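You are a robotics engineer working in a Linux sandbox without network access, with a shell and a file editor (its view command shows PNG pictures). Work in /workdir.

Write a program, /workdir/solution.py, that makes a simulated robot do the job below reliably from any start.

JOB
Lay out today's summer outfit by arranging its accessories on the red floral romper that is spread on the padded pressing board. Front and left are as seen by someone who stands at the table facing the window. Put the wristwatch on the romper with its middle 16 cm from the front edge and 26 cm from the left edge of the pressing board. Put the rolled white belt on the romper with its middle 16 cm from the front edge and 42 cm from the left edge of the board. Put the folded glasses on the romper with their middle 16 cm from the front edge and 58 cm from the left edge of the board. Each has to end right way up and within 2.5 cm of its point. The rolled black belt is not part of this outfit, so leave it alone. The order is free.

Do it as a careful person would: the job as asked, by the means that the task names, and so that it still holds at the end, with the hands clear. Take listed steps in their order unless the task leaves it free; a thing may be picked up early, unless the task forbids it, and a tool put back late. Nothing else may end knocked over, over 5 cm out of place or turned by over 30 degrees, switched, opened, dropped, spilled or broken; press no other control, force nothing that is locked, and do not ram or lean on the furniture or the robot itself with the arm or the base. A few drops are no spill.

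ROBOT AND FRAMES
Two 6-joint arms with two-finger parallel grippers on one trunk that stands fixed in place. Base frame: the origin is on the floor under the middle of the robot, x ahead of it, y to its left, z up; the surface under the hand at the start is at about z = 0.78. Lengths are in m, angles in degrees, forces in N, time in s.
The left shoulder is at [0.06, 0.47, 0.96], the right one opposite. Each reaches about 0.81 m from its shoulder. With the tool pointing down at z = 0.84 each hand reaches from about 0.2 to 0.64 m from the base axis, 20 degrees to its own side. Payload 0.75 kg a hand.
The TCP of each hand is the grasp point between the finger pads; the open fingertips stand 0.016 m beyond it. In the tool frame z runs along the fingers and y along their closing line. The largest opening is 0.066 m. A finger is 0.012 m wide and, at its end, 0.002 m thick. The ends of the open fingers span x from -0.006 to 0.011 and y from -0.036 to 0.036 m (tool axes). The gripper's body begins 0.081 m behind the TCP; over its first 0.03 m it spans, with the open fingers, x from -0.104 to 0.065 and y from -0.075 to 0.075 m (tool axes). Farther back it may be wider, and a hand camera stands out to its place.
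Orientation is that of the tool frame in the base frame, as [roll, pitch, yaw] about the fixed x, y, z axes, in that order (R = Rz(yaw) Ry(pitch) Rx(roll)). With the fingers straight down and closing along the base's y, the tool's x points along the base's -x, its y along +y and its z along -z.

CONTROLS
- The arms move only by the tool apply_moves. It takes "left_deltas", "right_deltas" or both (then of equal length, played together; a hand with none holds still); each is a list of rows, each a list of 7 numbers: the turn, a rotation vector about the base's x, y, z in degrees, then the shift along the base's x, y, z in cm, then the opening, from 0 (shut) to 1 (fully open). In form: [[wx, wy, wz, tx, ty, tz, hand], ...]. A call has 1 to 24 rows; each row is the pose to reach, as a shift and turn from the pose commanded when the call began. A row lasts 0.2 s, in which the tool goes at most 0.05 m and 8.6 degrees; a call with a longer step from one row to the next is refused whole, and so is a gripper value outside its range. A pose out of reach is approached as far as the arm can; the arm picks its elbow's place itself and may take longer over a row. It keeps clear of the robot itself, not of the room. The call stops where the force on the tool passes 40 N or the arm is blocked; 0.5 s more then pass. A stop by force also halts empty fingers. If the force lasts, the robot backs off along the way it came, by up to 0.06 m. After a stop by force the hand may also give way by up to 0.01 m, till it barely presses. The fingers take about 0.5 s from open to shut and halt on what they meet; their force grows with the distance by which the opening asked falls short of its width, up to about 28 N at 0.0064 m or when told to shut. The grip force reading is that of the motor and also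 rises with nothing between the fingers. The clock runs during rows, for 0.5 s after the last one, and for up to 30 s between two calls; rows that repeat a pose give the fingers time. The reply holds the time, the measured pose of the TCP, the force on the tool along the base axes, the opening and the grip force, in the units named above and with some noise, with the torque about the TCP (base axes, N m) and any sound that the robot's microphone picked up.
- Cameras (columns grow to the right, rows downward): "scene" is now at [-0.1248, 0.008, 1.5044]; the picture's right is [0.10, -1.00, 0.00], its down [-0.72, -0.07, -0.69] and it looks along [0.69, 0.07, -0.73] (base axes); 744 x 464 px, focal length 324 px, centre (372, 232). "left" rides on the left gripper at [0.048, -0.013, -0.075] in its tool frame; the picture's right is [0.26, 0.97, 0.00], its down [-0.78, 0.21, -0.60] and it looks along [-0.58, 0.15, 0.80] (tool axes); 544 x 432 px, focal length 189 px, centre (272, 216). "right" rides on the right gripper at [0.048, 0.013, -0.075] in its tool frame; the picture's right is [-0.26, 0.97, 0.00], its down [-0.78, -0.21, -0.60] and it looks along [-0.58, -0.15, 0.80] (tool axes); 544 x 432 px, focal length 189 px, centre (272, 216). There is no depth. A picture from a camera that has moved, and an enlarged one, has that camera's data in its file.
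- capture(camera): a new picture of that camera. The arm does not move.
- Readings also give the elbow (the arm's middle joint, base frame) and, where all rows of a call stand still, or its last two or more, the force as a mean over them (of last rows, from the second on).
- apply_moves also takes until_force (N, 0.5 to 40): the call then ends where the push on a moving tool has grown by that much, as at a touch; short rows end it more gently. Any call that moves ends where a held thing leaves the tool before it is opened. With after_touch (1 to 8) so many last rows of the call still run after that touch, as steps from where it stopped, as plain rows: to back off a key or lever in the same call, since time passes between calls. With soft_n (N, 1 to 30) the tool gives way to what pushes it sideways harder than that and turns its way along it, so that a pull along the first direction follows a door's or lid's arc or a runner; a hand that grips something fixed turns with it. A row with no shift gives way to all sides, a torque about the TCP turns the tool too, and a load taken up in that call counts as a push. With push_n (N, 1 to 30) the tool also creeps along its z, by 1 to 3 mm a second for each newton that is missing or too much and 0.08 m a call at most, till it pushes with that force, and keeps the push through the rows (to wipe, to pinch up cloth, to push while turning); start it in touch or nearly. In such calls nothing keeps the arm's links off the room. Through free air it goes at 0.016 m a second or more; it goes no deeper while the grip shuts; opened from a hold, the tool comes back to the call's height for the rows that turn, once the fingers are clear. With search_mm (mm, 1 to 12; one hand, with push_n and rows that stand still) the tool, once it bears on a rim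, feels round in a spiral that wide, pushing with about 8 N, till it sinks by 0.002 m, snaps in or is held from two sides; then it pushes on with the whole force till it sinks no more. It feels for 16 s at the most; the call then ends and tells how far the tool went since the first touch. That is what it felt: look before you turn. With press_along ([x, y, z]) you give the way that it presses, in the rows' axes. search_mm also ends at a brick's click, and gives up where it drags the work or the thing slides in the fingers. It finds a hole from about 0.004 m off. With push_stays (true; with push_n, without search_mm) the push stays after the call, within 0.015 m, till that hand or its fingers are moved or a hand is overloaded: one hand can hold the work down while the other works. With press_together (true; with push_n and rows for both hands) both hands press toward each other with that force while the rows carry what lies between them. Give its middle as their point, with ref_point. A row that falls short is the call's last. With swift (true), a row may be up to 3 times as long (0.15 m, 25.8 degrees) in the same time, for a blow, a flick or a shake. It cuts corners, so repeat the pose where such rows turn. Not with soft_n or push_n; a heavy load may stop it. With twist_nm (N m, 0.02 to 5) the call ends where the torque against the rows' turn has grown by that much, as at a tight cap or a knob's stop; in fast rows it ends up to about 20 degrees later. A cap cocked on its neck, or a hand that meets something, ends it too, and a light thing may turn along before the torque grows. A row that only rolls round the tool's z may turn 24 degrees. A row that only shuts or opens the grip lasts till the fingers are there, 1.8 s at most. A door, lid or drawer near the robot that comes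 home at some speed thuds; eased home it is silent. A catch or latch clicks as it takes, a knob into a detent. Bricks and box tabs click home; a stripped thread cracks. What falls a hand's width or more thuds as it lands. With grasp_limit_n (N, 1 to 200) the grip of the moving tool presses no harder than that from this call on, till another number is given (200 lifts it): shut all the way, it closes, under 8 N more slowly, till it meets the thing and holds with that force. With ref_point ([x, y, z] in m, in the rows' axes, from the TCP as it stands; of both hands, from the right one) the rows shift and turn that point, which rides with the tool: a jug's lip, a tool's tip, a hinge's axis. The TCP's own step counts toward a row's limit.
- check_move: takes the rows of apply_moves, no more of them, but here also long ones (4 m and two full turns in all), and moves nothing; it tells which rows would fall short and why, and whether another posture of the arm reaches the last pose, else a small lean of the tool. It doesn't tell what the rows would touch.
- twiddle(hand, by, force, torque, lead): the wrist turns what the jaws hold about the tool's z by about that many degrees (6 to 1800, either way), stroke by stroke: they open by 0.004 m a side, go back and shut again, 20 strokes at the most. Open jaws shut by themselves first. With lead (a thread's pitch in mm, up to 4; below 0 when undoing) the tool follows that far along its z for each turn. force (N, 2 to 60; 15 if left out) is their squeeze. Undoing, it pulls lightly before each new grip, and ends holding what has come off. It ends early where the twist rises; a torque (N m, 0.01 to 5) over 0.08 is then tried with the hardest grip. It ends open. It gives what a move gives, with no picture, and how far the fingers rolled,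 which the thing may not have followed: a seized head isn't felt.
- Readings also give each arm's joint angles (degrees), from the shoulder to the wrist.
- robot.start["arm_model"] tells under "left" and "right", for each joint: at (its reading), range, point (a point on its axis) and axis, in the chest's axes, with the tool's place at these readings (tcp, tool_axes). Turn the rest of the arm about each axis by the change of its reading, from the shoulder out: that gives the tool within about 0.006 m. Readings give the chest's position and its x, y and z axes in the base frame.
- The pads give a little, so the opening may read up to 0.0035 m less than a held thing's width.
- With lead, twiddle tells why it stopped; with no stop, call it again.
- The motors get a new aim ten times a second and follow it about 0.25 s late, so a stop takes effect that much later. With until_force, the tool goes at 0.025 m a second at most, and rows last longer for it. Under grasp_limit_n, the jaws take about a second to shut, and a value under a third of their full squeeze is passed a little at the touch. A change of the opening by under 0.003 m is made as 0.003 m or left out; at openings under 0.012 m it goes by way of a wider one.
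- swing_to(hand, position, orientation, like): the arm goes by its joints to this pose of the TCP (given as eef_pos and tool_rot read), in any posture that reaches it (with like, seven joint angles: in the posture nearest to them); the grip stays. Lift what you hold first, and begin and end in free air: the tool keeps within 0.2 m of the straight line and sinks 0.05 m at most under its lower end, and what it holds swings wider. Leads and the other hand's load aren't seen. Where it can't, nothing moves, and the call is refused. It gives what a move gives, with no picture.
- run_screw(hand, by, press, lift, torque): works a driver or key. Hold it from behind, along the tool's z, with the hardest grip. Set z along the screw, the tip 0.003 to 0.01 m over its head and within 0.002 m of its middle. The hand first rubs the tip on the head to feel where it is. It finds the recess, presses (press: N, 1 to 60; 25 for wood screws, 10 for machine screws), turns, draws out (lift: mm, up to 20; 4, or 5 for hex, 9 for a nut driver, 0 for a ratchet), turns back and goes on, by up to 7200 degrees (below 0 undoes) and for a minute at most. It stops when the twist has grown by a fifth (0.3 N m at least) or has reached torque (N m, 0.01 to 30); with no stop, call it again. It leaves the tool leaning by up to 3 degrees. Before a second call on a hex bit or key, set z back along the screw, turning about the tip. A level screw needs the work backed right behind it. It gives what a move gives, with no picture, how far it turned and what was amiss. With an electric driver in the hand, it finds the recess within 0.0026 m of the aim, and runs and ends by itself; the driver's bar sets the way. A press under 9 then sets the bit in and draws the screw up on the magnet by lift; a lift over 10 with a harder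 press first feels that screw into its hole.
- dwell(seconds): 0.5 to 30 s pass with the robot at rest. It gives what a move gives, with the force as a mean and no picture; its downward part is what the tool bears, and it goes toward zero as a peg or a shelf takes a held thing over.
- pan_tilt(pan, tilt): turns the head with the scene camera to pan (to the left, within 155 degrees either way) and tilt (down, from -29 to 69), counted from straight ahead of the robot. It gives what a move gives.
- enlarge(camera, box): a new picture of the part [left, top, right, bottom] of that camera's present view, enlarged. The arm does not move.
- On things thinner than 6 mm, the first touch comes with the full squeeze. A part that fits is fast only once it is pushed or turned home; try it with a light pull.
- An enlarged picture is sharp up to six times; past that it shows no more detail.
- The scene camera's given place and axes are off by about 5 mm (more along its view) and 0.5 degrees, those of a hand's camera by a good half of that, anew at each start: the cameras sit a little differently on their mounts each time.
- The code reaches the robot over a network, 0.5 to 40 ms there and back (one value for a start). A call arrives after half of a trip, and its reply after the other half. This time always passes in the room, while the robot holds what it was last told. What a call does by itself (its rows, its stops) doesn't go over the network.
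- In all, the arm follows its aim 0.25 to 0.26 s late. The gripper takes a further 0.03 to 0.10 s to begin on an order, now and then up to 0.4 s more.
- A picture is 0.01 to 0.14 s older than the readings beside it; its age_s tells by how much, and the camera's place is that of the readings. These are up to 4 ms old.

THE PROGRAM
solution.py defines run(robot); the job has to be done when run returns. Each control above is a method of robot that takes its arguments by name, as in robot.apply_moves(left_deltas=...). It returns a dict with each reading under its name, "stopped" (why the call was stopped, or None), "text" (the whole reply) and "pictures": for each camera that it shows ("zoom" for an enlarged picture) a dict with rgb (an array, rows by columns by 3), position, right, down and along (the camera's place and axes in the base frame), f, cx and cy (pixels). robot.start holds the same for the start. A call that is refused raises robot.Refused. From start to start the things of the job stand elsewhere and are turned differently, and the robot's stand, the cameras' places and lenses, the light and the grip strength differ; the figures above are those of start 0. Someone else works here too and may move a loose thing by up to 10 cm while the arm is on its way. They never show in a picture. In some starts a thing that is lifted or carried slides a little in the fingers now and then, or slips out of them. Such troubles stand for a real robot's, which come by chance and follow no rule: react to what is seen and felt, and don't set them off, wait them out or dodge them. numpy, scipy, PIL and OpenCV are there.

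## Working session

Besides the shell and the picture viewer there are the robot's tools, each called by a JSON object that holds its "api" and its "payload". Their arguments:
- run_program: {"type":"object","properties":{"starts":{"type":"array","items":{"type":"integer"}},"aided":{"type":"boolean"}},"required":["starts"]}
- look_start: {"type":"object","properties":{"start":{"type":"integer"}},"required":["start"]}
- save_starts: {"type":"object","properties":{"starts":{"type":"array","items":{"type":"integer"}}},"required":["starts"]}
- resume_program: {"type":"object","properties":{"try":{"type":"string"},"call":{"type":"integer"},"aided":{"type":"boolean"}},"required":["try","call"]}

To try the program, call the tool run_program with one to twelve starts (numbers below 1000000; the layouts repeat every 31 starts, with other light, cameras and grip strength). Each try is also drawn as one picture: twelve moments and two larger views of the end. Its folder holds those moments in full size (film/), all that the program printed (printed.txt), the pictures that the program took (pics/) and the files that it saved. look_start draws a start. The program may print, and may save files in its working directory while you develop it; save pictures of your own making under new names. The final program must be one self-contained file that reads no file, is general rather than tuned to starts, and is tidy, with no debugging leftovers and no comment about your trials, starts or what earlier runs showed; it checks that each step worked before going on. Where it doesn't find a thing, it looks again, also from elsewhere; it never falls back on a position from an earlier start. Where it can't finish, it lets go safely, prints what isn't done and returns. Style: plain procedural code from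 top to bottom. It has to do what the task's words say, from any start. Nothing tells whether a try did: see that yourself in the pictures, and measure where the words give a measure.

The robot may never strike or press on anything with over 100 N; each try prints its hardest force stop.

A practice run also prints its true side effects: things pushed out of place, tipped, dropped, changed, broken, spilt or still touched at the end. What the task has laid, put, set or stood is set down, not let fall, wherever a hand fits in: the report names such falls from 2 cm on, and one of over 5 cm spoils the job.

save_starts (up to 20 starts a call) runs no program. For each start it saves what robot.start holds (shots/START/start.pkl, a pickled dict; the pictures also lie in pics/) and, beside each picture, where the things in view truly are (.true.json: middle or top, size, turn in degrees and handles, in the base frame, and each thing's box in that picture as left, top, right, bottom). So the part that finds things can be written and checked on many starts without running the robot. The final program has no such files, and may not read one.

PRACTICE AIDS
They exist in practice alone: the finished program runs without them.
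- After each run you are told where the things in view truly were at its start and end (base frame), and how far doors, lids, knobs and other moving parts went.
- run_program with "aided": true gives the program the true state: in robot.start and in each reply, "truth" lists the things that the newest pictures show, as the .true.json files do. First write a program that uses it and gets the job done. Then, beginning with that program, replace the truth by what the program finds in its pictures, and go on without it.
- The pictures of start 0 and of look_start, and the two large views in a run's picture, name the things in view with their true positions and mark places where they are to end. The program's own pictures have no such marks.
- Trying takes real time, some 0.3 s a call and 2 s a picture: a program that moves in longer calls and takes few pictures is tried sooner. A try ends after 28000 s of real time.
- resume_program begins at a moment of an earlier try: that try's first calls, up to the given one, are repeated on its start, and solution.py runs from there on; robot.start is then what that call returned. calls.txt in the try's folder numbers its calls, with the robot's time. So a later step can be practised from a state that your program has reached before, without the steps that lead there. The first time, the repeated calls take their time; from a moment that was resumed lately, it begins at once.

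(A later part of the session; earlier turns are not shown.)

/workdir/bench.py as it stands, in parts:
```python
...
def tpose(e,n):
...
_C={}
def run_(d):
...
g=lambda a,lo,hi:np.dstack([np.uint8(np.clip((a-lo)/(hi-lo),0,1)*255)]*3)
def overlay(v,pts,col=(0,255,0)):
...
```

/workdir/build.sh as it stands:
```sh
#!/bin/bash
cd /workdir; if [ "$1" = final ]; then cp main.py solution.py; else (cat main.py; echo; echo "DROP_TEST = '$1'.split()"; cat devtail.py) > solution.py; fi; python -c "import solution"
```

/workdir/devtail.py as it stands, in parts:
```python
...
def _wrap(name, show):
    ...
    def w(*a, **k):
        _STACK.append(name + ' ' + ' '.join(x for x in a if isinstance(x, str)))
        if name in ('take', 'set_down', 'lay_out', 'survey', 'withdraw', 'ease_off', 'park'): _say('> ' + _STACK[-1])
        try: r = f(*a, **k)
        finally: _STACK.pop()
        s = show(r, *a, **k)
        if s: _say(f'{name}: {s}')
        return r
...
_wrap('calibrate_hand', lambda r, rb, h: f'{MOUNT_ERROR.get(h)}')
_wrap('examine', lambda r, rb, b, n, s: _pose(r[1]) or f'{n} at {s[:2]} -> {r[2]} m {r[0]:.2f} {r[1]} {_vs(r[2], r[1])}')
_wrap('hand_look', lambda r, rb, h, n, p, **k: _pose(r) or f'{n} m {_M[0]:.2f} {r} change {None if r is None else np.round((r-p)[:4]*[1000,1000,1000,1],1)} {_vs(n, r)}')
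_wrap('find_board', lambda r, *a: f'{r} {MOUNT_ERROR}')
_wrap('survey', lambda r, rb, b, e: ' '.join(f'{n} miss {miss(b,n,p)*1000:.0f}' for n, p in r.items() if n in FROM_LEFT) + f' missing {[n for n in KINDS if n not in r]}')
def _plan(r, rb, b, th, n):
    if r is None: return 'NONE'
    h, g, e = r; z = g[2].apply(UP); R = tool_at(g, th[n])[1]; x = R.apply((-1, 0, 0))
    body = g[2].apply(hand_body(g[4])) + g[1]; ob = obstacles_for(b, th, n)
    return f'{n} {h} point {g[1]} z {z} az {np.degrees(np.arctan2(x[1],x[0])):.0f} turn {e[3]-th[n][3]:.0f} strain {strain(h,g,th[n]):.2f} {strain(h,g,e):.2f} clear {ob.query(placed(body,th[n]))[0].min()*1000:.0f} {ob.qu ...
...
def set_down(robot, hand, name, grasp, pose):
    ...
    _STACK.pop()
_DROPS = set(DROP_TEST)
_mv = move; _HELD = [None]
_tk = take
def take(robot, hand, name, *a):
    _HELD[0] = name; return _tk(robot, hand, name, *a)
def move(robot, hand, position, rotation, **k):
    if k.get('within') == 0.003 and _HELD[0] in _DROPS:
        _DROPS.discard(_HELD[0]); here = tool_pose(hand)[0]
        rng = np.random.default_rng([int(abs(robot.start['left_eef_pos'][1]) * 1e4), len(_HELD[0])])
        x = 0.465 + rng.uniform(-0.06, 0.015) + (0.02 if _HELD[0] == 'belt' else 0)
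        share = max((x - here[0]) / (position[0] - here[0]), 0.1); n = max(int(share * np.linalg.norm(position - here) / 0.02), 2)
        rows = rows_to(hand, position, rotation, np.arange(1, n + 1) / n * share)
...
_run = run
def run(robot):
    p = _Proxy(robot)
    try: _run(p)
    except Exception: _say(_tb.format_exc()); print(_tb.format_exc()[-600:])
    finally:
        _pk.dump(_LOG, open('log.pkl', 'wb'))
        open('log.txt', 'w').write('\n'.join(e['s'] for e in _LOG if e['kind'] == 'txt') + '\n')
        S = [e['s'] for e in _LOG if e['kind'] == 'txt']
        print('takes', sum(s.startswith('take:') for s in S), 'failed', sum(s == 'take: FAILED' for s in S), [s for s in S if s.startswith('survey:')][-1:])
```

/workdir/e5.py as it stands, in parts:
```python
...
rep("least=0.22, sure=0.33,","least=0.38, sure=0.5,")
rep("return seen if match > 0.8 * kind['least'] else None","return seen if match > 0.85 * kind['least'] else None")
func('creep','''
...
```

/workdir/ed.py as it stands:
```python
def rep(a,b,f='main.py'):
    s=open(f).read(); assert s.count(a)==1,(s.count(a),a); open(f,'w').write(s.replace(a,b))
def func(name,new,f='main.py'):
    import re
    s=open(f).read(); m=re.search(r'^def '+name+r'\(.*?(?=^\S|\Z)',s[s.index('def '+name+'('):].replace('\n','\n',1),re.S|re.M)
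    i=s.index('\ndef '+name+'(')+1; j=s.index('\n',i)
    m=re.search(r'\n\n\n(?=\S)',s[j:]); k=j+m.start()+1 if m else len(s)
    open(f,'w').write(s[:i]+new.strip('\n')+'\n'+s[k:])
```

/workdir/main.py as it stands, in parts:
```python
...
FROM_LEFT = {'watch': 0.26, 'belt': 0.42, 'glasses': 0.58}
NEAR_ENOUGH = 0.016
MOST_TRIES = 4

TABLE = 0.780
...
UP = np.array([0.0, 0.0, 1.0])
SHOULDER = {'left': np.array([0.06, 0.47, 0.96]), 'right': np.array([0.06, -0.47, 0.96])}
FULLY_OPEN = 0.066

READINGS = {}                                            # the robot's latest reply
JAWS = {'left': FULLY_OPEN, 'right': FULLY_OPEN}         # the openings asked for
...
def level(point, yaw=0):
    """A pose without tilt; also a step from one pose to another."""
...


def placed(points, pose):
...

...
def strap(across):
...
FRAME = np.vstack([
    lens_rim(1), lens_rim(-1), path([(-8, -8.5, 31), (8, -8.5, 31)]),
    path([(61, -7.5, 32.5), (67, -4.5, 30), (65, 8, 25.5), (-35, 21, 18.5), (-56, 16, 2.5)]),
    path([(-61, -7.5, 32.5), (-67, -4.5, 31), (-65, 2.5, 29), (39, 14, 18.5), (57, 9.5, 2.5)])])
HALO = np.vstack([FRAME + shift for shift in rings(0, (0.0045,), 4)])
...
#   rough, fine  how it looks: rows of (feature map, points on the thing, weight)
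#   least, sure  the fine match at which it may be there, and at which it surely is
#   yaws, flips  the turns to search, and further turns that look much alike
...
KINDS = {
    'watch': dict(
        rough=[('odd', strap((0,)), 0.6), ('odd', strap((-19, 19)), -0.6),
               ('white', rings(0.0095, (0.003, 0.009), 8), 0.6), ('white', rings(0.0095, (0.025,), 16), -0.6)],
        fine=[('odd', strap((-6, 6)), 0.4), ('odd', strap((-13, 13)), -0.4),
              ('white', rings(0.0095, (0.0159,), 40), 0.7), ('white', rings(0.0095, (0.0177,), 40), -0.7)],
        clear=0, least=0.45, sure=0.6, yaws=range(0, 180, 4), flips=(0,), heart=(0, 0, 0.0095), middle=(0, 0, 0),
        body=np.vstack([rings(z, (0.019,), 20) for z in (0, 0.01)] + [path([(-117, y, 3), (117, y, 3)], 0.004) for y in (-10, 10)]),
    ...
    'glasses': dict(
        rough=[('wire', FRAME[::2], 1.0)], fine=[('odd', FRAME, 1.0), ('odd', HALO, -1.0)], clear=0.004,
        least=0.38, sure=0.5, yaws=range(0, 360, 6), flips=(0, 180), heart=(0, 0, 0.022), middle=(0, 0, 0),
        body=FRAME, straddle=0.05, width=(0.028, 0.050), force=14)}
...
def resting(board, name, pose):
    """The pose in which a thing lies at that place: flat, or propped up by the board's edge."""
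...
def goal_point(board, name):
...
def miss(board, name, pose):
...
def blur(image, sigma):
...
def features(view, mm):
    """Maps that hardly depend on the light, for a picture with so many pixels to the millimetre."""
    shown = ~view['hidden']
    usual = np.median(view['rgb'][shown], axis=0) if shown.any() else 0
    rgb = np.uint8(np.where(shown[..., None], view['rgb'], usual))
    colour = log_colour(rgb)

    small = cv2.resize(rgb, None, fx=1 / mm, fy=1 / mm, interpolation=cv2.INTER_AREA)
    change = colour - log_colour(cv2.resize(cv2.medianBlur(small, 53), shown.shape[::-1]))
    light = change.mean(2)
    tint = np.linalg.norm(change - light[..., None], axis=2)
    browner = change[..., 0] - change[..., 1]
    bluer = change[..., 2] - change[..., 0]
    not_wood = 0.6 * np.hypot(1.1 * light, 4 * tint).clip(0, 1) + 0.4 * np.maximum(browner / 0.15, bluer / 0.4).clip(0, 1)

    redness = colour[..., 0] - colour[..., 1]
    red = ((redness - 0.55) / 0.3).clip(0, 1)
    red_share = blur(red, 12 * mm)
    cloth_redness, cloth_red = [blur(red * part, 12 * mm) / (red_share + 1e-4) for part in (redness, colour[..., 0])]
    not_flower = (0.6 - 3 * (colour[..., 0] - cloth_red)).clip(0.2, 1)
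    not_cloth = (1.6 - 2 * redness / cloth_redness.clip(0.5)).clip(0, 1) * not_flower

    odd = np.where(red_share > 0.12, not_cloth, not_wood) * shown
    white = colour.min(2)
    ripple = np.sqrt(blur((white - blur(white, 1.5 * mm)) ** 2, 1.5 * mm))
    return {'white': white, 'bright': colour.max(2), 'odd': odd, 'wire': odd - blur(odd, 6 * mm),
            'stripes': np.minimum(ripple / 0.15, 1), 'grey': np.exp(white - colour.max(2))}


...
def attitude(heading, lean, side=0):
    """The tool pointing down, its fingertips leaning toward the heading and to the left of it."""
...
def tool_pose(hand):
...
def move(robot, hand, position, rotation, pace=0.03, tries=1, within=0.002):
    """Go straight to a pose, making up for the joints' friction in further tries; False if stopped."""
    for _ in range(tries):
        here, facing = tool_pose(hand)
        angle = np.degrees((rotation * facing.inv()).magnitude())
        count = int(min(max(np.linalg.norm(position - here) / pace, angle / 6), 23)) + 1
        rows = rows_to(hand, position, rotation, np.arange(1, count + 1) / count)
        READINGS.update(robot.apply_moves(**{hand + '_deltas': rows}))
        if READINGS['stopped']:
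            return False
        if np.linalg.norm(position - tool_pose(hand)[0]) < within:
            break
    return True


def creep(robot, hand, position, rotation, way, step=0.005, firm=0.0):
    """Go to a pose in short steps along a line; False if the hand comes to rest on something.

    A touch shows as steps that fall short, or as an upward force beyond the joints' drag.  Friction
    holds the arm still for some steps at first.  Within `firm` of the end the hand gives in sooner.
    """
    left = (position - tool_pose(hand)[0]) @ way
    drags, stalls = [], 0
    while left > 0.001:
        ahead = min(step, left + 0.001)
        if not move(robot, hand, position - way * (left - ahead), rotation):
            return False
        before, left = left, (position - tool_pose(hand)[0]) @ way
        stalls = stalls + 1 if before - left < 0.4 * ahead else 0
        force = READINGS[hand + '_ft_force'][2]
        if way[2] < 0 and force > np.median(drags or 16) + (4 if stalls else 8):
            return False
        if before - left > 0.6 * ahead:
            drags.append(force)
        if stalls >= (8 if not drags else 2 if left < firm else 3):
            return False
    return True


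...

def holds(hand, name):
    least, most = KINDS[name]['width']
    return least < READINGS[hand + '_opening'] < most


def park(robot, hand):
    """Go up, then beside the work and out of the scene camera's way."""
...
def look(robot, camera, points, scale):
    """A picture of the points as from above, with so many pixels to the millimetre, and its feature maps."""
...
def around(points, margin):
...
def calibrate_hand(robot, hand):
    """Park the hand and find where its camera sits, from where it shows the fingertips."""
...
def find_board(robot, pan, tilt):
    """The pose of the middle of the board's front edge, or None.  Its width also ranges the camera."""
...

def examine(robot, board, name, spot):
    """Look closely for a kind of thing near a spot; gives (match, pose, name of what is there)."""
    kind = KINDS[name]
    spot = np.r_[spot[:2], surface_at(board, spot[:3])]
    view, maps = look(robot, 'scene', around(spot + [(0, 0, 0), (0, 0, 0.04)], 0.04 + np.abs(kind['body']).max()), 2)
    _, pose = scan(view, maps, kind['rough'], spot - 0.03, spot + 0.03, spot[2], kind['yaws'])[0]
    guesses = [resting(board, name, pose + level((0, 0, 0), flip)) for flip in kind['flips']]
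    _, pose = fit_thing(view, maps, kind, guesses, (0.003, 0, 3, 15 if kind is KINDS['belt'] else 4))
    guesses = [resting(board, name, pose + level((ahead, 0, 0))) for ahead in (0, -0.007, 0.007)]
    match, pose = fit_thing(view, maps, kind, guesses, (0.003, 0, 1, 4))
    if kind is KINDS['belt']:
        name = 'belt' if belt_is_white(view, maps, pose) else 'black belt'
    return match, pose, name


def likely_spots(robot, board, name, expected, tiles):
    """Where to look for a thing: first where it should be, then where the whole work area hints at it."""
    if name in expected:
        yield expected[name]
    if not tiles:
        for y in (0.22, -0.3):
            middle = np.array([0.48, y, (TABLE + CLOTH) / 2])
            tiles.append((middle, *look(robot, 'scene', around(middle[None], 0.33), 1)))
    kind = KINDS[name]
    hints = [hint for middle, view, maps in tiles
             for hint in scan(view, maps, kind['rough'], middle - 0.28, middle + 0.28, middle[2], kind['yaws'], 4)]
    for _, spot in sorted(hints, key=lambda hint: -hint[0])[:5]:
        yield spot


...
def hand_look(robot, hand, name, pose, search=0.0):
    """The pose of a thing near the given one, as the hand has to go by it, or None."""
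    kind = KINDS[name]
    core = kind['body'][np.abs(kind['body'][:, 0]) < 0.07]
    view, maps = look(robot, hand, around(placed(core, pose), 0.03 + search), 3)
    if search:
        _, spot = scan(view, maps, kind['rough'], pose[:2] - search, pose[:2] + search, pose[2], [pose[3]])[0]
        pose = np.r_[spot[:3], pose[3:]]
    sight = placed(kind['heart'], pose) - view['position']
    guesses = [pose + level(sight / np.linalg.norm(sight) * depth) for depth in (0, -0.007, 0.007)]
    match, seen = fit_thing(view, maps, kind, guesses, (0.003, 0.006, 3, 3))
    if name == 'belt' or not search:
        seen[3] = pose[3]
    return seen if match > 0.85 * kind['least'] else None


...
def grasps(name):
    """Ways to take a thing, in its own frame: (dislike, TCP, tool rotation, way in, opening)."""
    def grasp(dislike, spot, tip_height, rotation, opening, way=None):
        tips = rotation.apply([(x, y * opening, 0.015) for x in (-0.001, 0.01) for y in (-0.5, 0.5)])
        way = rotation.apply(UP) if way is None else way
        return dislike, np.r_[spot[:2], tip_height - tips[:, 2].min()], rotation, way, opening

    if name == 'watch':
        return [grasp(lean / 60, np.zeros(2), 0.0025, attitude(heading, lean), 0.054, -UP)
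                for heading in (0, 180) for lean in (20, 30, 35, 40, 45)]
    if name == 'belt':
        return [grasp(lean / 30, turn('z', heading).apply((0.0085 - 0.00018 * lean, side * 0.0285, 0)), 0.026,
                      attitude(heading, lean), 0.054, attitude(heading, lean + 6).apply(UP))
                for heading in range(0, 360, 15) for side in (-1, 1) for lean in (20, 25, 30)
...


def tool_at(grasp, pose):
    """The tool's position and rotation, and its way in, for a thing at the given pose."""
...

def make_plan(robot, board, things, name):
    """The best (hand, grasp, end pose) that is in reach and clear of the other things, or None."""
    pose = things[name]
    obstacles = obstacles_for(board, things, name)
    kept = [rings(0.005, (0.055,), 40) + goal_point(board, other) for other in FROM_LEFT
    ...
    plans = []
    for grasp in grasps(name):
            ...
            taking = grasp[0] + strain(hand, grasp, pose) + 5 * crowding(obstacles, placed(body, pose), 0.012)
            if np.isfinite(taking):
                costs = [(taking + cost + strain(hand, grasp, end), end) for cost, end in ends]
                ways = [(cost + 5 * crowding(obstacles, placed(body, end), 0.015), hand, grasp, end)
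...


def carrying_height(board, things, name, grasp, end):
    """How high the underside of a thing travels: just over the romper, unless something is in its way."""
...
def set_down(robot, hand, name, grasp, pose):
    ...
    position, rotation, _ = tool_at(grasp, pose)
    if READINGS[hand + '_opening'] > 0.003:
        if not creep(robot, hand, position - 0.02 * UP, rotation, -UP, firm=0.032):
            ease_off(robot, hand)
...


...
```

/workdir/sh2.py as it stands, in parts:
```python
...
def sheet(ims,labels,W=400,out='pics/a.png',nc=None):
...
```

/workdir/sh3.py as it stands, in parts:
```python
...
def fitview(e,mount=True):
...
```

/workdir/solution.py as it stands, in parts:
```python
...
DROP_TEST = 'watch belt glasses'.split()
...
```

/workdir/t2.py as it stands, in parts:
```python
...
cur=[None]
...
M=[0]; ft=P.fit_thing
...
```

```bash
cd /workdir && python - <<'E'
from ed import *
rep("""    odd = np.where(red_share > 0.12, not_cloth, not_wood) * shown
""","""    odd = np.where(red_share > 0.02, np.minimum(not_cloth, not_wood), not_wood) * shown
    brown = np.interp(colour @ (1, -1.5, 0.5), (-0.01, 0.12, 0.25, 0.45), (0, 1, 1, 0)).astype(np.float32)
""")
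rep("""'odd': odd, 'wire'""","""'brown': brown, 'odd': odd, 'wire'""")
rep("""        rough=[('odd', strap((0,)), 0.6), ('odd', strap((-19, 19)), -0.6),""","""        rough=[('brown', strap((0,)), 0.8), ('brown', strap((-19, 19)), -0.8),""")
rep("""        fine=[('odd', strap((-6, 6)), 0.4), ('odd', strap((-13, 13)), -0.4),""","""        fine=[('brown', strap((-6, 6)), 0.5), ('brown', strap((-13, 13)), -0.5),""")
E
export OMP_NUM_THREADS=1 OPENBLAS_NUM_THREADS=1; python t9.py scene watch,glasses; python t9.py hand watch,glasses
python - <<'E'
from ed import *
rep("""fine=[('odd', FRAME, 1.0), ('odd', HALO, -1.0)], clear=0.004,""","""fine=[('odd', FRAME, 0.8), ('odd', HALO, -0.8), ('brown', FRAME, 0.5), ('brown', HALO, -0.5)], clear=0.004,""")
E
python t9.py scene glasses; python t9.py hand glasses
```

```text
scene watch table 19 m pct [ 84.  93. 104.] mean [-0.3  0.   0.   0.2] sd [5.4 4.4 0.  0.4] max [10.8  8.6  0.   1.1] lost 0
scene watch edge 8 m pct [88. 88. 94.] mean [3.8 0.8 3.1 0.1] sd [7.  3.9 5.3 0.5] max [10.6  8.5 12.4  1. ] lost 0
scene watch romper 13 m pct [82. 85. 94.] mean [-1.6 -0.6 -0.  -0.9] sd [5.8 5.9 0.  1.2] max [10.8 10.   0.   3.6] lost 0
    008_start1 27 0.82 [-0.1  1.4 -0.  -0.9  0.   0. ]
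    008_start1 30 0.84 [-0.   1.3 -0.  -0.7  0.   0. ]
    009_start4 7 0.84 [1.4 6.8 0.  1.1 0.  0. ]
    008_start8 38 0.99 [ 1.8 -8.4  0.  -3.6  0.   0. ]
    009_start0 23 1.02 [-9.5 -9.6  0.  -3.5  0.   0. ]
  false 12 [('008_start8', 42, 0.28), ('008_start1', 31, 0.26), ('008_start8', 45, 0.22), ('007_start9', 44, 0.22)]
scene glasses table 24 m pct [46. 50. 67.] mean [-1.5 -0.9  0.  -0.7] sd [7.1 4.2 0.  0.3] max [12.3 10.9  0.   1.3] lost 0
scene glasses edge 1 m pct [69. 69. 69.] mean [ 3.3  0.3  6.8 -1.1] sd [0. 0. 0. 0.] max [3.3 0.3 6.8 1.1] lost 0
scene glasses romper 18 m pct [54. 55. 59.] mean [-3.5 -3.   0.  -0.6] sd [9.  6.  0.  0.5] max [15.8 12.5  0.   1.9] lost 0
    009_start4 9 0.46 [ 2.3  5.6  0.  -0.3  0.   0. ]
    010_start5 53 0.49 [-9.4  0.1  0.  -0.2  0.   0. ]
    010_start5 50 0.49 [-9.4  0.2  0.  -0.2  0.   0. ]
    008_start9 68 0.56 [-12.1  -6.6   0.   -1.9   0.    0. ]
    009_start9 43 0.58 [-13.9  -5.9   0.   -1.4   0.    0. ]
  false 29 [('007_start9', 193, 0.48), ('008_start1', 107, 0.46), ('008_start7', 72, 0.35), ('008_start9', 75, 0.32)]
hand watch table 77 m pct [ 28.  77. 102.] mean [-2.5  2.2 -3.6  0.5] sd [3.9 8.5 3.8 2.2] max [ 8.7 28.5 11.5  4.7] lost 1
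hand watch edge 24 m pct [79. 82. 95.] mean [-2.5  1.4 -2.5 -3. ] sd [4.2 2.1 5.2 3.2] max [8.9 6.2 9.8 6.3] lost 0
    008_start9 33 0.28 [nan nan nan nan nan nan]
    010_start1 21 0.66 [0.8 6.1 0.2 4.1 0.  0. ]
    008_start8 11 0.66 [ 0.6 -1.9  2.1  0.7  0.   0. ]
    010_start6 14 1.01 [-4.4 -3.  -5.  -6.3  0.   0. ]
    010_start6 37 0.96 [-3.  -0.4 -4.  -5.5  0.   0. ]
hand glasses table 61 m pct [14. 41. 56.] mean [ 2.8 -1.6  3.1  1.8] sd [7.4 4.  5.5 2. ] max [17.7  8.7 12.1  5.4] lost 3
hand glasses edge 7 m pct [33. 41. 50.] mean [9.5 0.4 9.  3.6] sd [7.2 3.5 2.8 0.7] max [16.6  4.2 13.4  4.7] lost 0
hand glasses romper 2 m pct [56. 56. 56.] mean [ 2.9 -6.7  2.7  0.2] sd [0.1 0.2 0.1 0. ] max [3.  6.9 2.8 0.2] lost 0
    009_start8 54 0.14 [nan nan nan nan nan nan]
    009_start4 49 0.29 [nan nan nan nan nan nan]
    010_start5 61 0.31 [nan nan nan nan nan nan]
    010_start1 45 0.62 [13.9 -0.1  8.9  5.4  0.   0. ]
    008_start1 87 0.62 [13.6  0.2  9.5  5.4  0.   0. ]
scene glasses table 24 m pct [60. 64. 86.] mean [-1.3 -1.  -0.  -0.7] sd [7.2 4.2 0.  0.3] max [12.4 11.   0.   1.3] lost 0
scene glasses edge 1 m pct [94. 94. 94.] mean [ 3.6  0.2  6.8 -1.1] sd [0. 0. 0. 0.] max [3.6 0.2 6.8 1.1] lost 0
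scene glasses romper 18 m pct [67. 71. 77.] mean [-2.2 -2.9  0.  -0.8] sd [8.4 6.  0.  0.7] max [16.  12.4  0.   1.8] lost 0
    009_start4 9 0.60 [ 2.6  5.7  0.  -0.3  0.   0. ]
    010_start5 53 0.61 [-9.6  0.1  0.  -0.5  0.   0. ]
    010_start5 50 0.62 [-9.4  0.3  0.  -0.4  0.   0. ]
    007_start9 205 0.77 [-12.1  -5.5   0.   -1.8   0.    0. ]
    009_start9 43 0.79 [-11.2  -6.2   0.   -1.8   0.    0. ]
  false 29 [('007_start9', 193, 0.46), ('010_start5', 54, 0.39), ('009_start4', 25, 0.38), ('010_start5', 55, 0.38)]
hand glasses table 61 m pct [19. 47. 66.] mean [ 2.2 -1.6  3.   1.8] sd [7.1 4.  5.5 1.9] max [16.6  8.6 13.6  5.9] lost 1
hand glasses edge 7 m pct [46. 50. 69.] mean [8.9 0.7 9.6 3.5] sd [6.8 3.6 2.4 0.8] max [15.9  4.4 13.8  4.7] lost 0
hand glasses romper 2 m pct [77. 77. 77.] mean [ 3.  -6.3  4.   0.3] sd [0.3 0.1 0.3 0.1] max [3.3 6.3 4.3 0.4] lost 0
    009_start8 54 0.19 [nan nan nan nan nan nan]
    009_start4 49 0.37 [-9.3 -0.7 -1.7  1.2  0.   0. ]
    010_start5 61 0.40 [-3.5  1.2  0.9  0.3  0.   0. ]
    008_start1 90 0.55 [10.3  3.2  8.   5.9  0.   0. ]
    010_start6 68 0.49 [-2.2  6.4  3.1  5.6  0.   0. ]
```

```bash
cd /workdir && cat > t10.py <<'E'
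from t2 import *
ims=[];lab=[]
for spec in sys.argv[1:]:
    d,i,n=spec.split(':'); e=run_(d)[int(i)]; cur[0]=e; p=tpose(e,n)
    if e['c']=='scene':
        v=fitview(e); H,W=v['rgb'].shape[:2]
        ray=v['along']+v['right']*(W/2-v['cx'])/v['f']+v['down']*(H/2-v['cy'])/v['f']; c=v['position']+ray*(.8-v['position'][2])/ray[2]
        m,q,nn=P.examine(None,board,n,c); sc=2
    else:
        least=KINDS[n]['least']; KINDS[n]['least']=0; p=resting(board,n,p); q=P.hand_look(None,e['c'],n,p+level((.006,-.004,0),4),search=.03); m=M[0]; KINDS[n]['least']=least; sc=3
    v=M[1]; F=features(v,sc); print(spec,e['tag'],m,(q-p)*[1000,1000,1000,1,1,1])
    ims+=[e['pic']['rgb'],overlay(v,placed(np.vstack([t[1] for t in KINDS[n]['fine'] if t[2]>0]),q)),g(F['odd'],0,1),g(F['brown'],0,1)]; lab+=[spec,f'{m:.2f}','','']
sheet(ims,lab,400)
E
python t10.py 007_start9:193:glasses 009_start8:54:glasses 009_start4:49:glasses 008_start9:33:watch 009_start4:9:glasses
```

```text
007_start9:193:glasses examine glasses 0.46344754099845886 [ -32.8 -233.    -2.   166.8   21.     5.3]
009_start8:54:glasses hand_look right glasses 0.1926879584789276 [-11.8  23.6  10.2   4.5   0.    0. ]
009_start4:49:glasses hand_look right glasses 0.3684057593345642 [-9.3 -0.7 -1.7  1.2  0.   0. ]
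008_start9:33:watch hand_look left watch 0.2808096408843994 [ 5.  -0.5 -1.2 12.   0.   0. ]
009_start4:9:glasses examine glasses 0.6005952954292297 [ 2.5  5.6  0.  -0.3  0.   0. ]
```

View /workdir/pics/a.png

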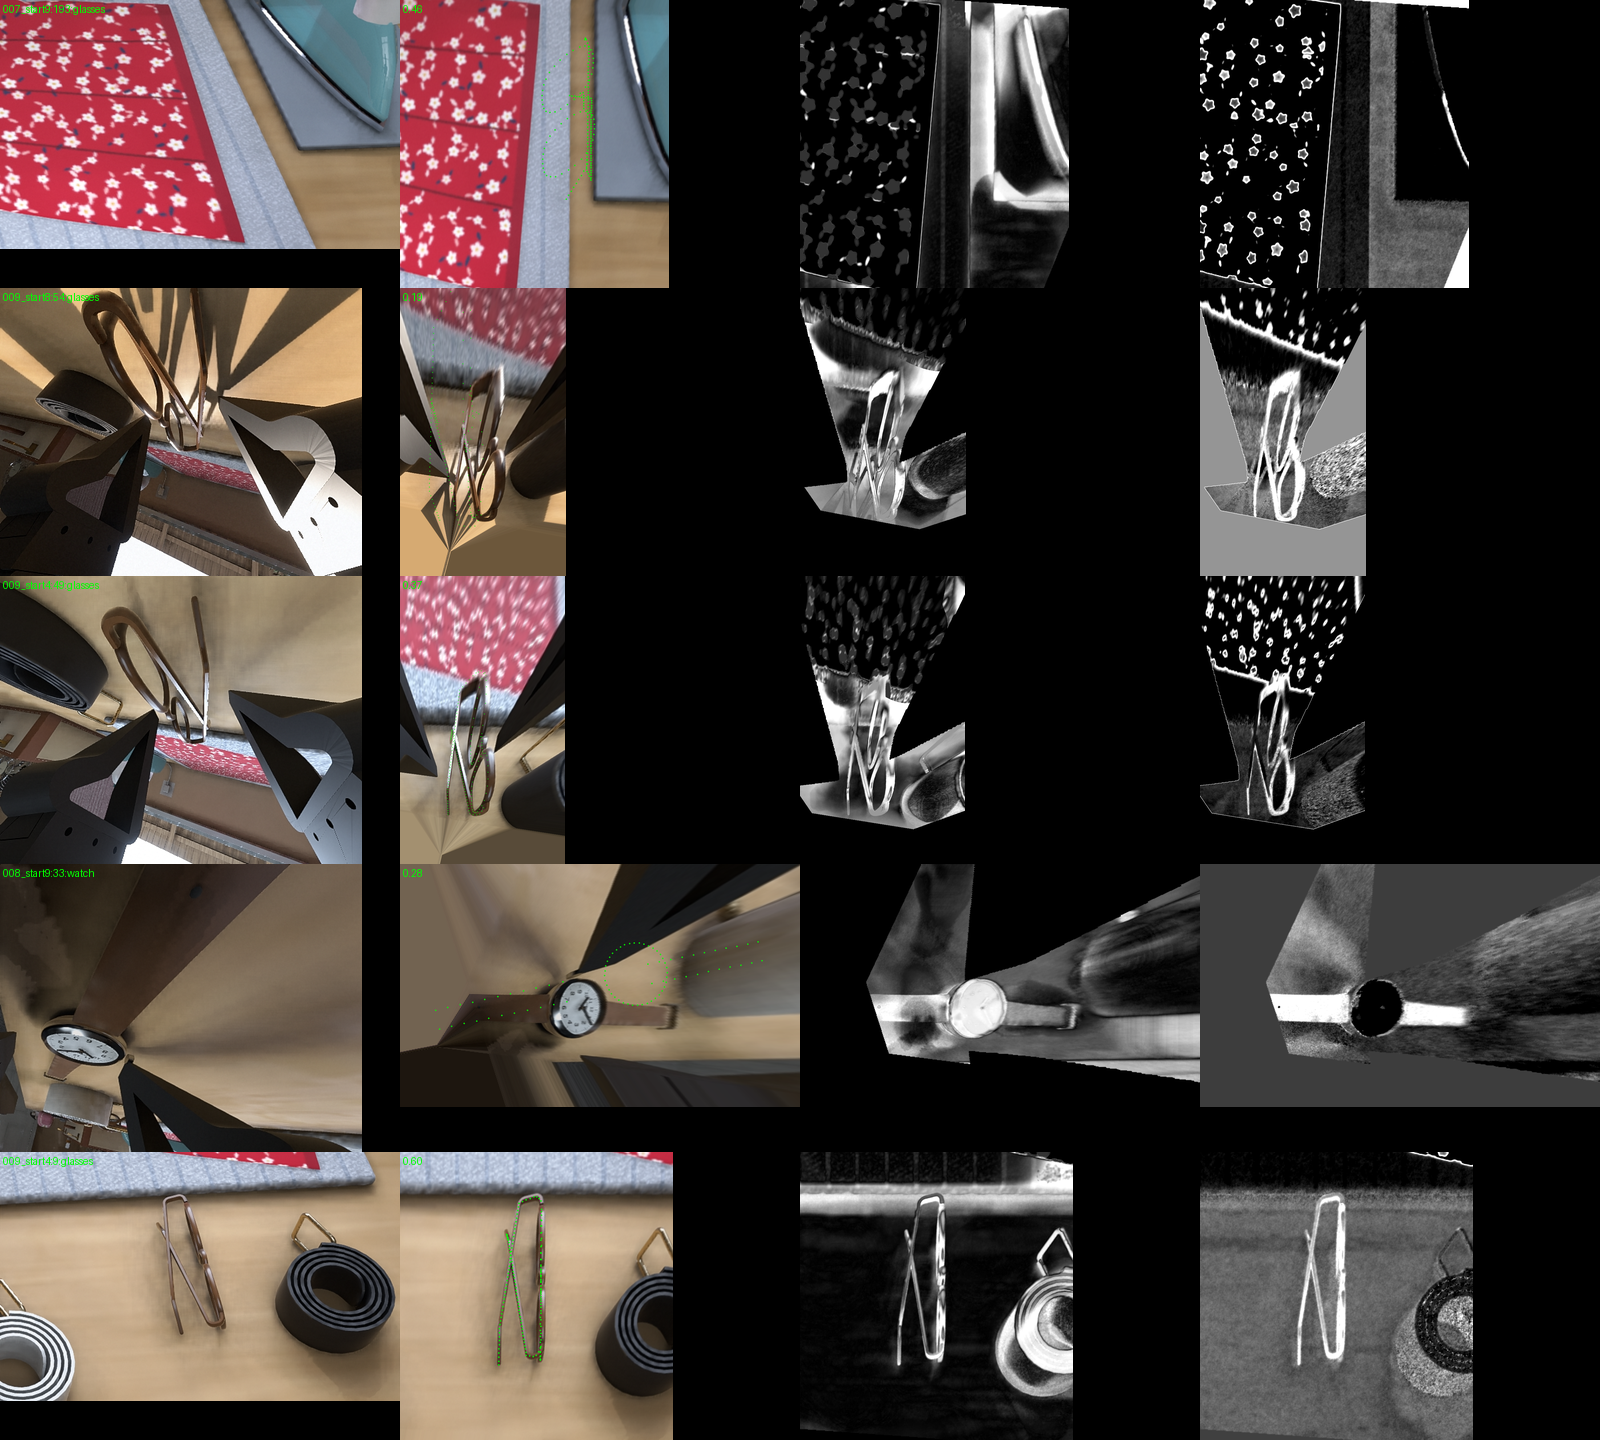

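```bash
cd /workdir && python - <<'E'
from ed import *
rep("""    brown = np.interp(colour @ (1, -1.5, 0.5), (-0.01, 0.12, 0.25, 0.45), (0, 1, 1, 0)).astype(np.float32)
""","""
    hue = colour @ np.float32((1, -1.5, 0.5))
    cast = np.median(np.r_[hue[shown & (hue < 0.2)], 0]).clip(-0.02, 0.07)
    brown = np.float32(np.interp(hue - cast, (-0.01, 0.11, 0.23, 0.43), (0, 1, 1, 0))) * shown
""")
rep("""fine=[('odd', FRAME, 0.8), ('odd', HALO, -0.8), ('brown', FRAME, 0.5), ('brown', HALO, -0.5)], clear=0.004,""",
"""fine=[('odd', FRAME, 0.6), ('odd', HALO, -0.6), ('brown', FRAME, 0.7), ('brown', HALO, -0.7)], clear=0.004,""")
rep("""rough=[('wire', FRAME[::2], 1.0)],""","""rough=[('wire', FRAME[::2], 0.7), ('brown wire', FRAME[::2], 0.7)],
       """)
rep("""'wire': odd - blur(odd, 6 * mm),""","""'wire': odd - blur(odd, 6 * mm), 'brown wire': brown - blur(brown, 6 * mm),""")
E
export OMP_NUM_THREADS=1 OPENBLAS_NUM_THREADS=1; python t9.py scene watch,glasses; python t9.py hand watch,glasses
```

```text
scene watch table 19 m pct [ 94. 100. 103.] mean [-0.3  0.   0.   0.2] sd [5.4 4.4 0.  0.4] max [10.8  8.6  0.   0.9] lost 0
scene watch edge 8 m pct [ 94.  94. 102.] mean [3.8 0.8 3.1 0.1] sd [7.  3.9 5.3 0.6] max [10.6  8.5 12.4  1.2] lost 0
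scene watch romper 13 m pct [83. 87. 95.] mean [-1.8 -0.6  0.  -0.4] sd [5.7 5.9 0.  0.8] max [10.7  9.9  0.   2.4] lost 0
    008_start1 27 0.83 [-1.7  0.8 -0.  -1.   0.   0. ]
    008_start1 30 0.85 [-0.   1.3 -0.   0.2  0.   0. ]
    009_start7 15 0.92 [3.  5.5 0.  0.4 0.  0. ]
    009_start0 23 1.00 [-9.4 -9.7  0.  -2.4  0.   0. ]
    010_start6 7 0.99 [6.3 3.3 0.  1.2 0.  0. ]
  false 12 [('008_start8', 42, 0.29), ('008_start1', 31, 0.25), ('008_start8', 45, 0.22), ('008_start1', 32, 0.21)]
scene glasses table 24 m pct [65. 71. 90.] mean [-1.2 -1.  -0.  -0.7] sd [7.2 4.2 0.  0.3] max [12.6 11.1  0.   1.3] lost 0
scene glasses edge 1 m pct [97. 97. 97.] mean [ 3.4  0.2  6.8 -1. ] sd [0. 0. 0. 0.] max [3.4 0.2 6.8 1. ] lost 0
scene glasses romper 18 m pct [59. 63. 74.] mean [-1.6 -3.   0.  -0.9] sd [9.  6.2 0.  0.7] max [16.1 12.3  0.   1.8] lost 0
    010_start5 65 0.59 [-10.8  -2.2   0.   -1.1   0.    0. ]
    009_start4 53 0.62 [5. 7. 0. 0. 0. 0.]
    009_start7 33 0.63 [ 1.5  3.1 -0.   0.7  0.   0. ]
    007_start9 205 0.74 [-11.7  -6.3   0.   -1.8   0.    0. ]
    009_start9 43 0.74 [-11.6  -6.2   0.   -1.7   0.    0. ]
  false 29 [('009_start4', 25, 0.4), ('010_start5', 54, 0.4), ('010_start5', 55, 0.39), ('008_start9', 75, 0.32)]
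hand watch table 77 m pct [ 58.  82. 108.] mean [-2.6  2.3 -3.6  0.5] sd [4.  8.6 3.8 2.2] max [ 9.  29.  11.5  5. ] lost 0
hand watch edge 24 m pct [81. 85. 97.] mean [-2.5  1.3 -2.6 -3. ] sd [4.2 2.1 5.3 3.2] max [8.8 6.3 9.7 6.3] lost 0
    009_start8 13 0.58 [  2.6 -18.9   0.7   1.1   0.    0. ]
    008_start8 11 0.68 [ 0.6 -2.1  2.   0.7  0.   0. ]
    008_start9 12 0.71 [-4.3 29.  -4.   0.   0.   0. ]
    010_start6 14 1.07 [-4.5 -2.7 -4.8 -6.3  0.   0. ]
    010_start6 12 1.00 [-3.6 -0.2 -3.8 -5.6  0.   0. ]
hand glasses table 61 m pct [39. 49. 69.] mean [ 2.1 -1.7  2.8  1.7] sd [7.1 3.9 5.8 1.9] max [16.1  8.8 15.5  6.1] lost 0
hand glasses edge 7 m pct [49. 51. 74.] mean [8.8 0.6 9.6 3.4] sd [6.8 3.7 2.5 0.8] max [15.9  4.4 14.   4.7] lost 0
hand glasses romper 2 m pct [69. 69. 70.] mean [ 3.5 -6.5  3.4  0.2] sd [0.6 0.1 0.9 0.1] max [4.  6.6 4.3 0.3] lost 0
    009_start4 49 0.39 [-9.5 -1.3 -3.1  0.8  0.   0. ]
    010_start5 61 0.42 [-3.5  1.3  0.8  0.6  0.   0. ]
    010_start5 46 0.44 [-3.6  1.2  1.1  1.4  0.   0. ]
    010_start6 68 0.51 [-2.6  6.   2.7  6.1  0.   0. ]
    010_start6 67 0.66 [-1.1  6.6  3.   5.5  0.   0. ]
```

```bash
cd /workdir && python - <<'E'
from ed import *
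rep("""NEAR_ENOUGH = 0.016
MOST_TRIES = 4
""","""TOLERANCE = 0.025
NEAR_ENOUGH = 0.015
MOST_TRIES = 8
""")
rep("""FULLY_OPEN = 0.066
""","""FULLY_OPEN = 0.066
HEAD_POSES = ((-4, 52), (14, 60), (-22, 46))
""")
rep("""#   least, sure  the fine""","""#   clear        how far its ground points keep from it in a picture
#   least, sure  the fine""")
rep("clear=0, least=0.45, sure=0.6, yaws=range(0, 180, 4)","clear=0, least=0.5, sure=0.7, yaws=range(0, 180, 4)")
rep("least=0.38, sure=0.5,","least=0.47, sure=0.58,")
rep("match > 0.85 * kind['least']","match > 0.8 * kind['least']")
rep("""        READINGS.update(robot.apply_moves(**{hand + '_deltas': rows}))
        if READINGS['stopped']:
""","""        try:
            READINGS.update(robot.apply_moves(**{hand + '_deltas': rows}))
        except robot.Refused:
            return False
        if READINGS['stopped']:
""")
rep("""    A touch shows as steps that fall short, or as an upward force beyond the joints' drag.  Friction
    holds the arm still for some steps at first.  Within `firm` of the end the hand gives in sooner.
""","""    A touch shows as steps that fall short, or as an upward force beyond the joints' drag.  Friction
    holds the arm still for some steps at first, and may by itself stop a call once.  Within `firm`
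    of the end the hand gives in sooner.
""")
rep("""    drags, stalls = [], 0
""","""    drags, stalls, stops = [], 0, 0
""")
rep("""        if not move(robot, hand, position - way * (left - ahead), rotation):
            return False
""","""        if not move(robot, hand, position - way * (left - ahead), rotation):
            stops += 1
            if stops > 1 or left < firm or shut(hand):
                return False
""")
rep("""def holds(hand, name):""","""def shut(hand):
    return READINGS[hand + '_opening'] < 0.003


def holds(hand, name):""")
rep("""    if READINGS[hand + '_opening'] > 0.003:
""","""    if not shut(hand):
""")
rep("def examine(robot, board, name, spot):","def examine(robot, camera, board, name, spot):")
rep("view, maps = look(robot, 'scene', around(spot + [","view, maps = look(robot, camera, around(spot + [")
rep("def likely_spots(robot, board, name, expected, tiles):","def likely_spots(robot, camera, name, expected, tiles):")
rep("*look(robot, 'scene', around(middle[None], 0.33), 1)","*look(robot, camera, around(middle[None], 0.33), 1)")
func('survey','''
def survey(robot, camera, board, expected):
    """The poses of the things that a camera finds, by name."""
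    things, tiles = {}, []
    for name, kind in KINDS.items():
        best = kind['least']
        for spot in likely_spots(robot, camera, name, expected, tiles):
            if any(other != name and np.linalg.norm((pose - spot)[:2]) < 0.025 for other, pose in things.items()):
                continue
            match, pose, found = examine(robot, camera, board, name, spot)
            if found == name and match > best:
                best, things[name] = match, pose
            if best > kind['sure']:
                break
    return things


def look_round(robot, expected):
    """The poses of the board and of the things.  While one is missing, the head turns, then the hands look."""
    board, things = None, {}
    for pan, tilt in HEAD_POSES:
        found = find_board(robot, pan, tilt)
        if found is not None:
            seen = survey(robot, 'scene', found, expected)
            if len(seen) >= len(things):
                board, things = found, seen
        if things.keys() >= FROM_LEFT.keys():
            break
    for hand, shoulder in SHOULDER.items():
        if board is not None and not things.keys() >= FROM_LEFT.keys():
            move(robot, hand, np.array([0.4, 0.4 * shoulder[1], 1.02]), attitude(0, -15), pace=0.04, tries=2, within=0.02)
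            things = survey(robot, hand, board, expected) | things
            park(robot, hand)
    return board, things
''')
rep("""        return [grasp(lean / 60, np.zeros(2), 0.0025, attitude(heading, lean), 0.054, -UP)
                for heading in (0, 180) for lean in (20, 30, 35, 40, 45)]
""","""        return [grasp(lean / 60 + over_strap * 1.5, np.zeros(2), 0.0025 + over_strap * 0.001,
                      attitude(heading + over_strap * 90, lean), 0.054, -UP)
                for over_strap in (0, 1) for heading in (0, 180) for lean in (20, 30, 35, 40, 45)]
""")
rep('''def make_plan(robot, board, things, name):
    """The best (hand, grasp, end pose) that is in reach and clear of the other things, or None."""
    pose = things[name]
''','''def make_plan(robot, board, things, name, tries):
    """The best (hand, grasp, end pose) that is in reach and clear of the other things, or None.

    The more tries have gone before, the readier it is to choose another grasp.
    """
    pose = things[name]
    whim = np.random.default_rng(tries)
''')
rep("""            if np.isfinite(taking):
""","""            taking += whim.random() * 0.5 * max(tries - 2, 0)
            if np.isfinite(taking):
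""")
func('lay_out','''
def lay_out(robot, board, things, name, tries):
    """One more try at bringing a thing to its place; gives the pose where it should be now."""
    plan = make_plan(robot, board, things, name, tries)
    if plan is None:
        return things[name]
    hand, grasp, end = plan
    start = take(robot, hand, name, grasp, things[name], 0.035 if tries else 0.022)
    if start is None:
        park(robot, hand)
        return things[name]

    hand_offset = start - things[name]
    height = carrying_height(board, things, name, grasp, end)
    for pose, z, within in ((things[name], height - 0.008, 0.005), (end, height, 0.003)):
        position, rotation, _ = tool_at(grasp, level((*pose[:2], z), pose[3]) + hand_offset)
        move(robot, hand, position, rotation, pace=0.02, tries=4, within=within)
        short = tool_pose(hand)[0] - position
        if not holds(hand, name) or np.linalg.norm(short) > 0.025:
            end = resting(board, name, pose + level(short))
            break
    set_down(robot, hand, name, grasp, end + hand_offset)
    park(robot, hand)
    return end
''')
func('run','''
def run(robot):
    READINGS.update(robot.start)
    for hand in SHOULDER:
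        calibrate_hand(robot, hand)

    tries = dict.fromkeys(FROM_LEFT, 0)
    board, things = look_round(robot, {})
    while True:
        waiting = [name for name in FROM_LEFT if name in things and tries[name] < MOST_TRIES
                   and miss(board, name, things[name]) > NEAR_ENOUGH]
        if not waiting:
            break
        name = min(waiting, key=tries.get)
        expected = things | {name: lay_out(robot, board, things, name, tries[name])}
        tries[name] += 1
        board, things = look_round(robot, expected)

    if board is None:
        print('Not done: the pressing board was not found.')
    for name in FROM_LEFT:
        if name not in things:
            print(f'Not done: {name} not found right way up.')
        elif miss(board, name, things[name]) > TOLERANCE:
            print(f'Not done: {name} {100 * miss(board, name, things[name]):.1f} cm off the point.')
''')
f='devtail.py'
rep("_wrap('examine', lambda r, rb, b, n, s:","_wrap('examine', lambda r, rb, c, b, n, s:",f)
rep("_wrap('survey', lambda r, rb, b, e: ' '.join(f'{n} miss {miss(b,n,p)*1000:.0f}' for n, p in r.items() if n in FROM_LEFT)","_wrap('survey', lambda r, rb, c, b, e: c + ' ' + ' '.join(f'{n} miss {miss(b,n,p)*1000:.0f} {np.round((placed(KINDS[n][\"middle\"],p)-goal_point(b,n))[:2]*1000)}' for n, p in r.items() if n in FROM_LEFT)",f)
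rep("def _plan(r, rb, b, th, n):","def _plan(r, rb, b, th, n, tries):",f)
rep("_STACK.append(name + ' ' + ' '.join(x for x in a if isinstance(x, str)))","_STACK.append(name + ' ' + ' '.join(x for x in a if isinstance(x, str) and x != 'scene'))",f)
rep("""_DROPS = set(DROP_TEST)
""","""_DROPS = set(DROP_TEST)
if 'strap' in DROP_TEST:
    _gr = grasps
    def grasps(name): return _gr(name)[10:] if name == 'watch' else _gr(name)
if 'blind' in DROP_TEST:
    _sv = survey; _BL = [3]
    def survey(robot, camera, board, expected):
        r = _sv(robot, camera, board, expected)
        if camera == 'scene' and _BL[0]: _BL[0] -= 1; r.pop('watch', None); r.pop('glasses', None)
        return r
""",f)
for f in ('t2.py','t9.py','t10.py'):
    s=open(f).read().replace("P.examine(None,board","P.examine(None,'scene',board"); open(f,'w').write(s)
E
./build.sh "strap blind"
```

```text
(no output)
```

{"api": "run_program", "payload": {"starts": [31,33,37], "aided": true}}

```text
start 31: the program ran to its end; ended at 247 s after 221 calls; force stops 0; side effects: none; picture: runs/011_start31/film.png
truly, at the start (base frame, m): white belt middle [0.361, -0.18, 0.799], turned 0.0 degrees; red floral romper middle [0.765, -0.074, 0.793], its own corners [[0.477, -0.44, 0.793], [1.052, -0.439, 0.793], [1.005, 0.283, 0.793], [0.526, 0.283, 0.793]], 100% lying open; folded glasses middle [0.313, -0.315, 0.801], turned 0.0 degrees; wristwatch middle [0.355, 0.116, 0.785], turned 90.0 degrees; rolled belt middle [0.35, -0.4, 0.799], turned 0.0 degrees
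truly, at the end (base frame, m): white belt middle [0.623, -0.072, 0.812], turned 7.0 degrees; red floral romper middle [0.765, -0.074, 0.793], its own corners [[0.477, -0.439, 0.793], [1.052, -0.439, 0.793], [1.005, 0.283, 0.793], [0.526, 0.283, 0.793]], 100% lying open; folded glasses middle [0.624, -0.228, 0.814], turned 12.0 degrees; wristwatch middle [0.62, 0.086, 0.798], turned 53.0 degrees; rolled belt middle [0.35, -0.4, 0.799], turned 0.0 degrees; left hasp middle [0.444, -0.79, 0.873], turned to 100.0 degrees (shut 0.0, open 100.0)
truly, parts that move: left hasp turns from 0 (shut) to 100 (open) degrees: 100 at the start, 100 to 100 on the way, 100 at the end; left table drawer slides from 0 (shut) to 340 (open) mm: 0 at the start, 0 to 0 on the way, 0 at the end; iron heat dial turns from 0 (shut) to 270 (open) degrees: 0 at the start, 0 to 0 on the way, 0 at the end
takes 5 failed 2 ['survey: scene watch miss 10 [-9. -4.] belt miss 6 [-6. -1.] glasses miss 4 [-3. -1.] missing []']

start 33: the program ran to its end; ended at 368 s after 368 calls; force stops 0; side effects: none; picture: runs/011_start33/film.png
truly, at the start (base frame, m): white belt middle [0.352, -0.151, 0.799], turned 0.0 degrees; red floral romper middle [0.765, -0.074, 0.793], its own corners [[0.477, -0.44, 0.793], [1.052, -0.439, 0.793], [1.005, 0.283, 0.793], [0.526, 0.283, 0.793]], 100% lying open; folded glasses middle [0.357, -0.242, 0.801], turned 0.0 degrees; wristwatch middle [0.365, 0.278, 0.785], turned 90.0 degrees; rolled belt middle [0.35, -0.4, 0.799], turned 0.0 degrees
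truly, at the end (base frame, m): white belt middle [0.625, -0.075, 0.812], turned 11.0 degrees; red floral romper middle [0.765, -0.074, 0.793], its own corners [[0.477, -0.439, 0.793], [1.052, -0.439, 0.793], [1.005, 0.283, 0.793], [0.526, 0.283, 0.793]], 100% lying open; folded glasses middle [0.625, -0.234, 0.814], turned 17.0 degrees; wristwatch middle [0.319, 0.398, 0.785], turned 89.0 degrees; rolled belt middle [0.35, -0.4, 0.799], turned 0.0 degrees; left hasp middle [0.444, -0.79, 0.873], turned to 100.0 degrees (shut 0.0, open 100.0)
truly, parts that move: left hasp turns from 0 (shut) to 100 (open) degrees: 100 at the start, 100 to 100 on the way, 100 at the end; left table drawer slides from 0 (shut) to 340 (open) mm: 0 at the start, 0 to 0 on the way, 0 at the end; iron heat dial turns from 0 (shut) to 270 (open) degrees: 0 at the start, 0 to 0 on the way, 0 at the end
Not done: watch 43.3 cm off the point.
takes 9 failed 6 ['survey: scene watch miss 433 [-305.  307.] belt miss 5 [-1. -5.] glasses miss 7 [ 2. -7.] missing []']

start 37: the program ran to its end; ended at 462 s after 454 calls; force stops 1, the hardest at 40 N; side effects: none; picture: runs/011_start37/film.png
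truly, at the start (base frame, m): white belt middle [0.311, -0.137, 0.799], turned 0.0 degrees; red floral romper middle [0.765, -0.074, 0.793], its own corners [[0.477, -0.44, 0.793], [1.052, -0.439, 0.793], [1.005, 0.283, 0.793], [0.526, 0.283, 0.793]], 100% lying open; folded glasses middle [0.35, -0.252, 0.801], turned 0.0 degrees; wristwatch middle [0.426, 0.118, 0.785], turned 90.0 degrees; rolled belt middle [0.35, -0.4, 0.799], turned 0.0 degrees
truly, at the end (base frame, m): white belt middle [0.624, -0.071, 0.812], turned 8.0 degrees; red floral romper middle [0.765, -0.074, 0.793], its own corners [[0.477, -0.439, 0.793], [1.052, -0.44, 0.793], [1.005, 0.283, 0.793], [0.526, 0.283, 0.793]], 100% lying open; folded glasses middle [0.618, -0.227, 0.814], turned 9.0 degrees; wristwatch middle [0.409, 0.073, 0.785], turned 88.0 degrees; rolled belt middle [0.35, -0.4, 0.799], turned 0.0 degrees; left hasp middle [0.444, -0.79, 0.873], turned to 100.0 degrees (shut 0.0, open 100.0)
truly, parts that move: left table drawer slides from 0 (shut) to 340 (open) mm: 0 at the start, 0 to 0 on the way, 0 at the end; left hasp turns from 0 (shut) to 100 (open) degrees: 100 at the start, 100 to 100 on the way, 100 at the end; iron heat dial turns from 0 (shut) to 270 (open) degrees: 0 at the start, 0 to 0 on the way, 0 at the end
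Not done: watch 21.9 cm off the point.
takes 11 failed 9 ['survey: scene watch miss 219 [-219.  -14.] belt miss 5 [-5.  0.] glasses miss 8 [-8.  1.] missing []']
```

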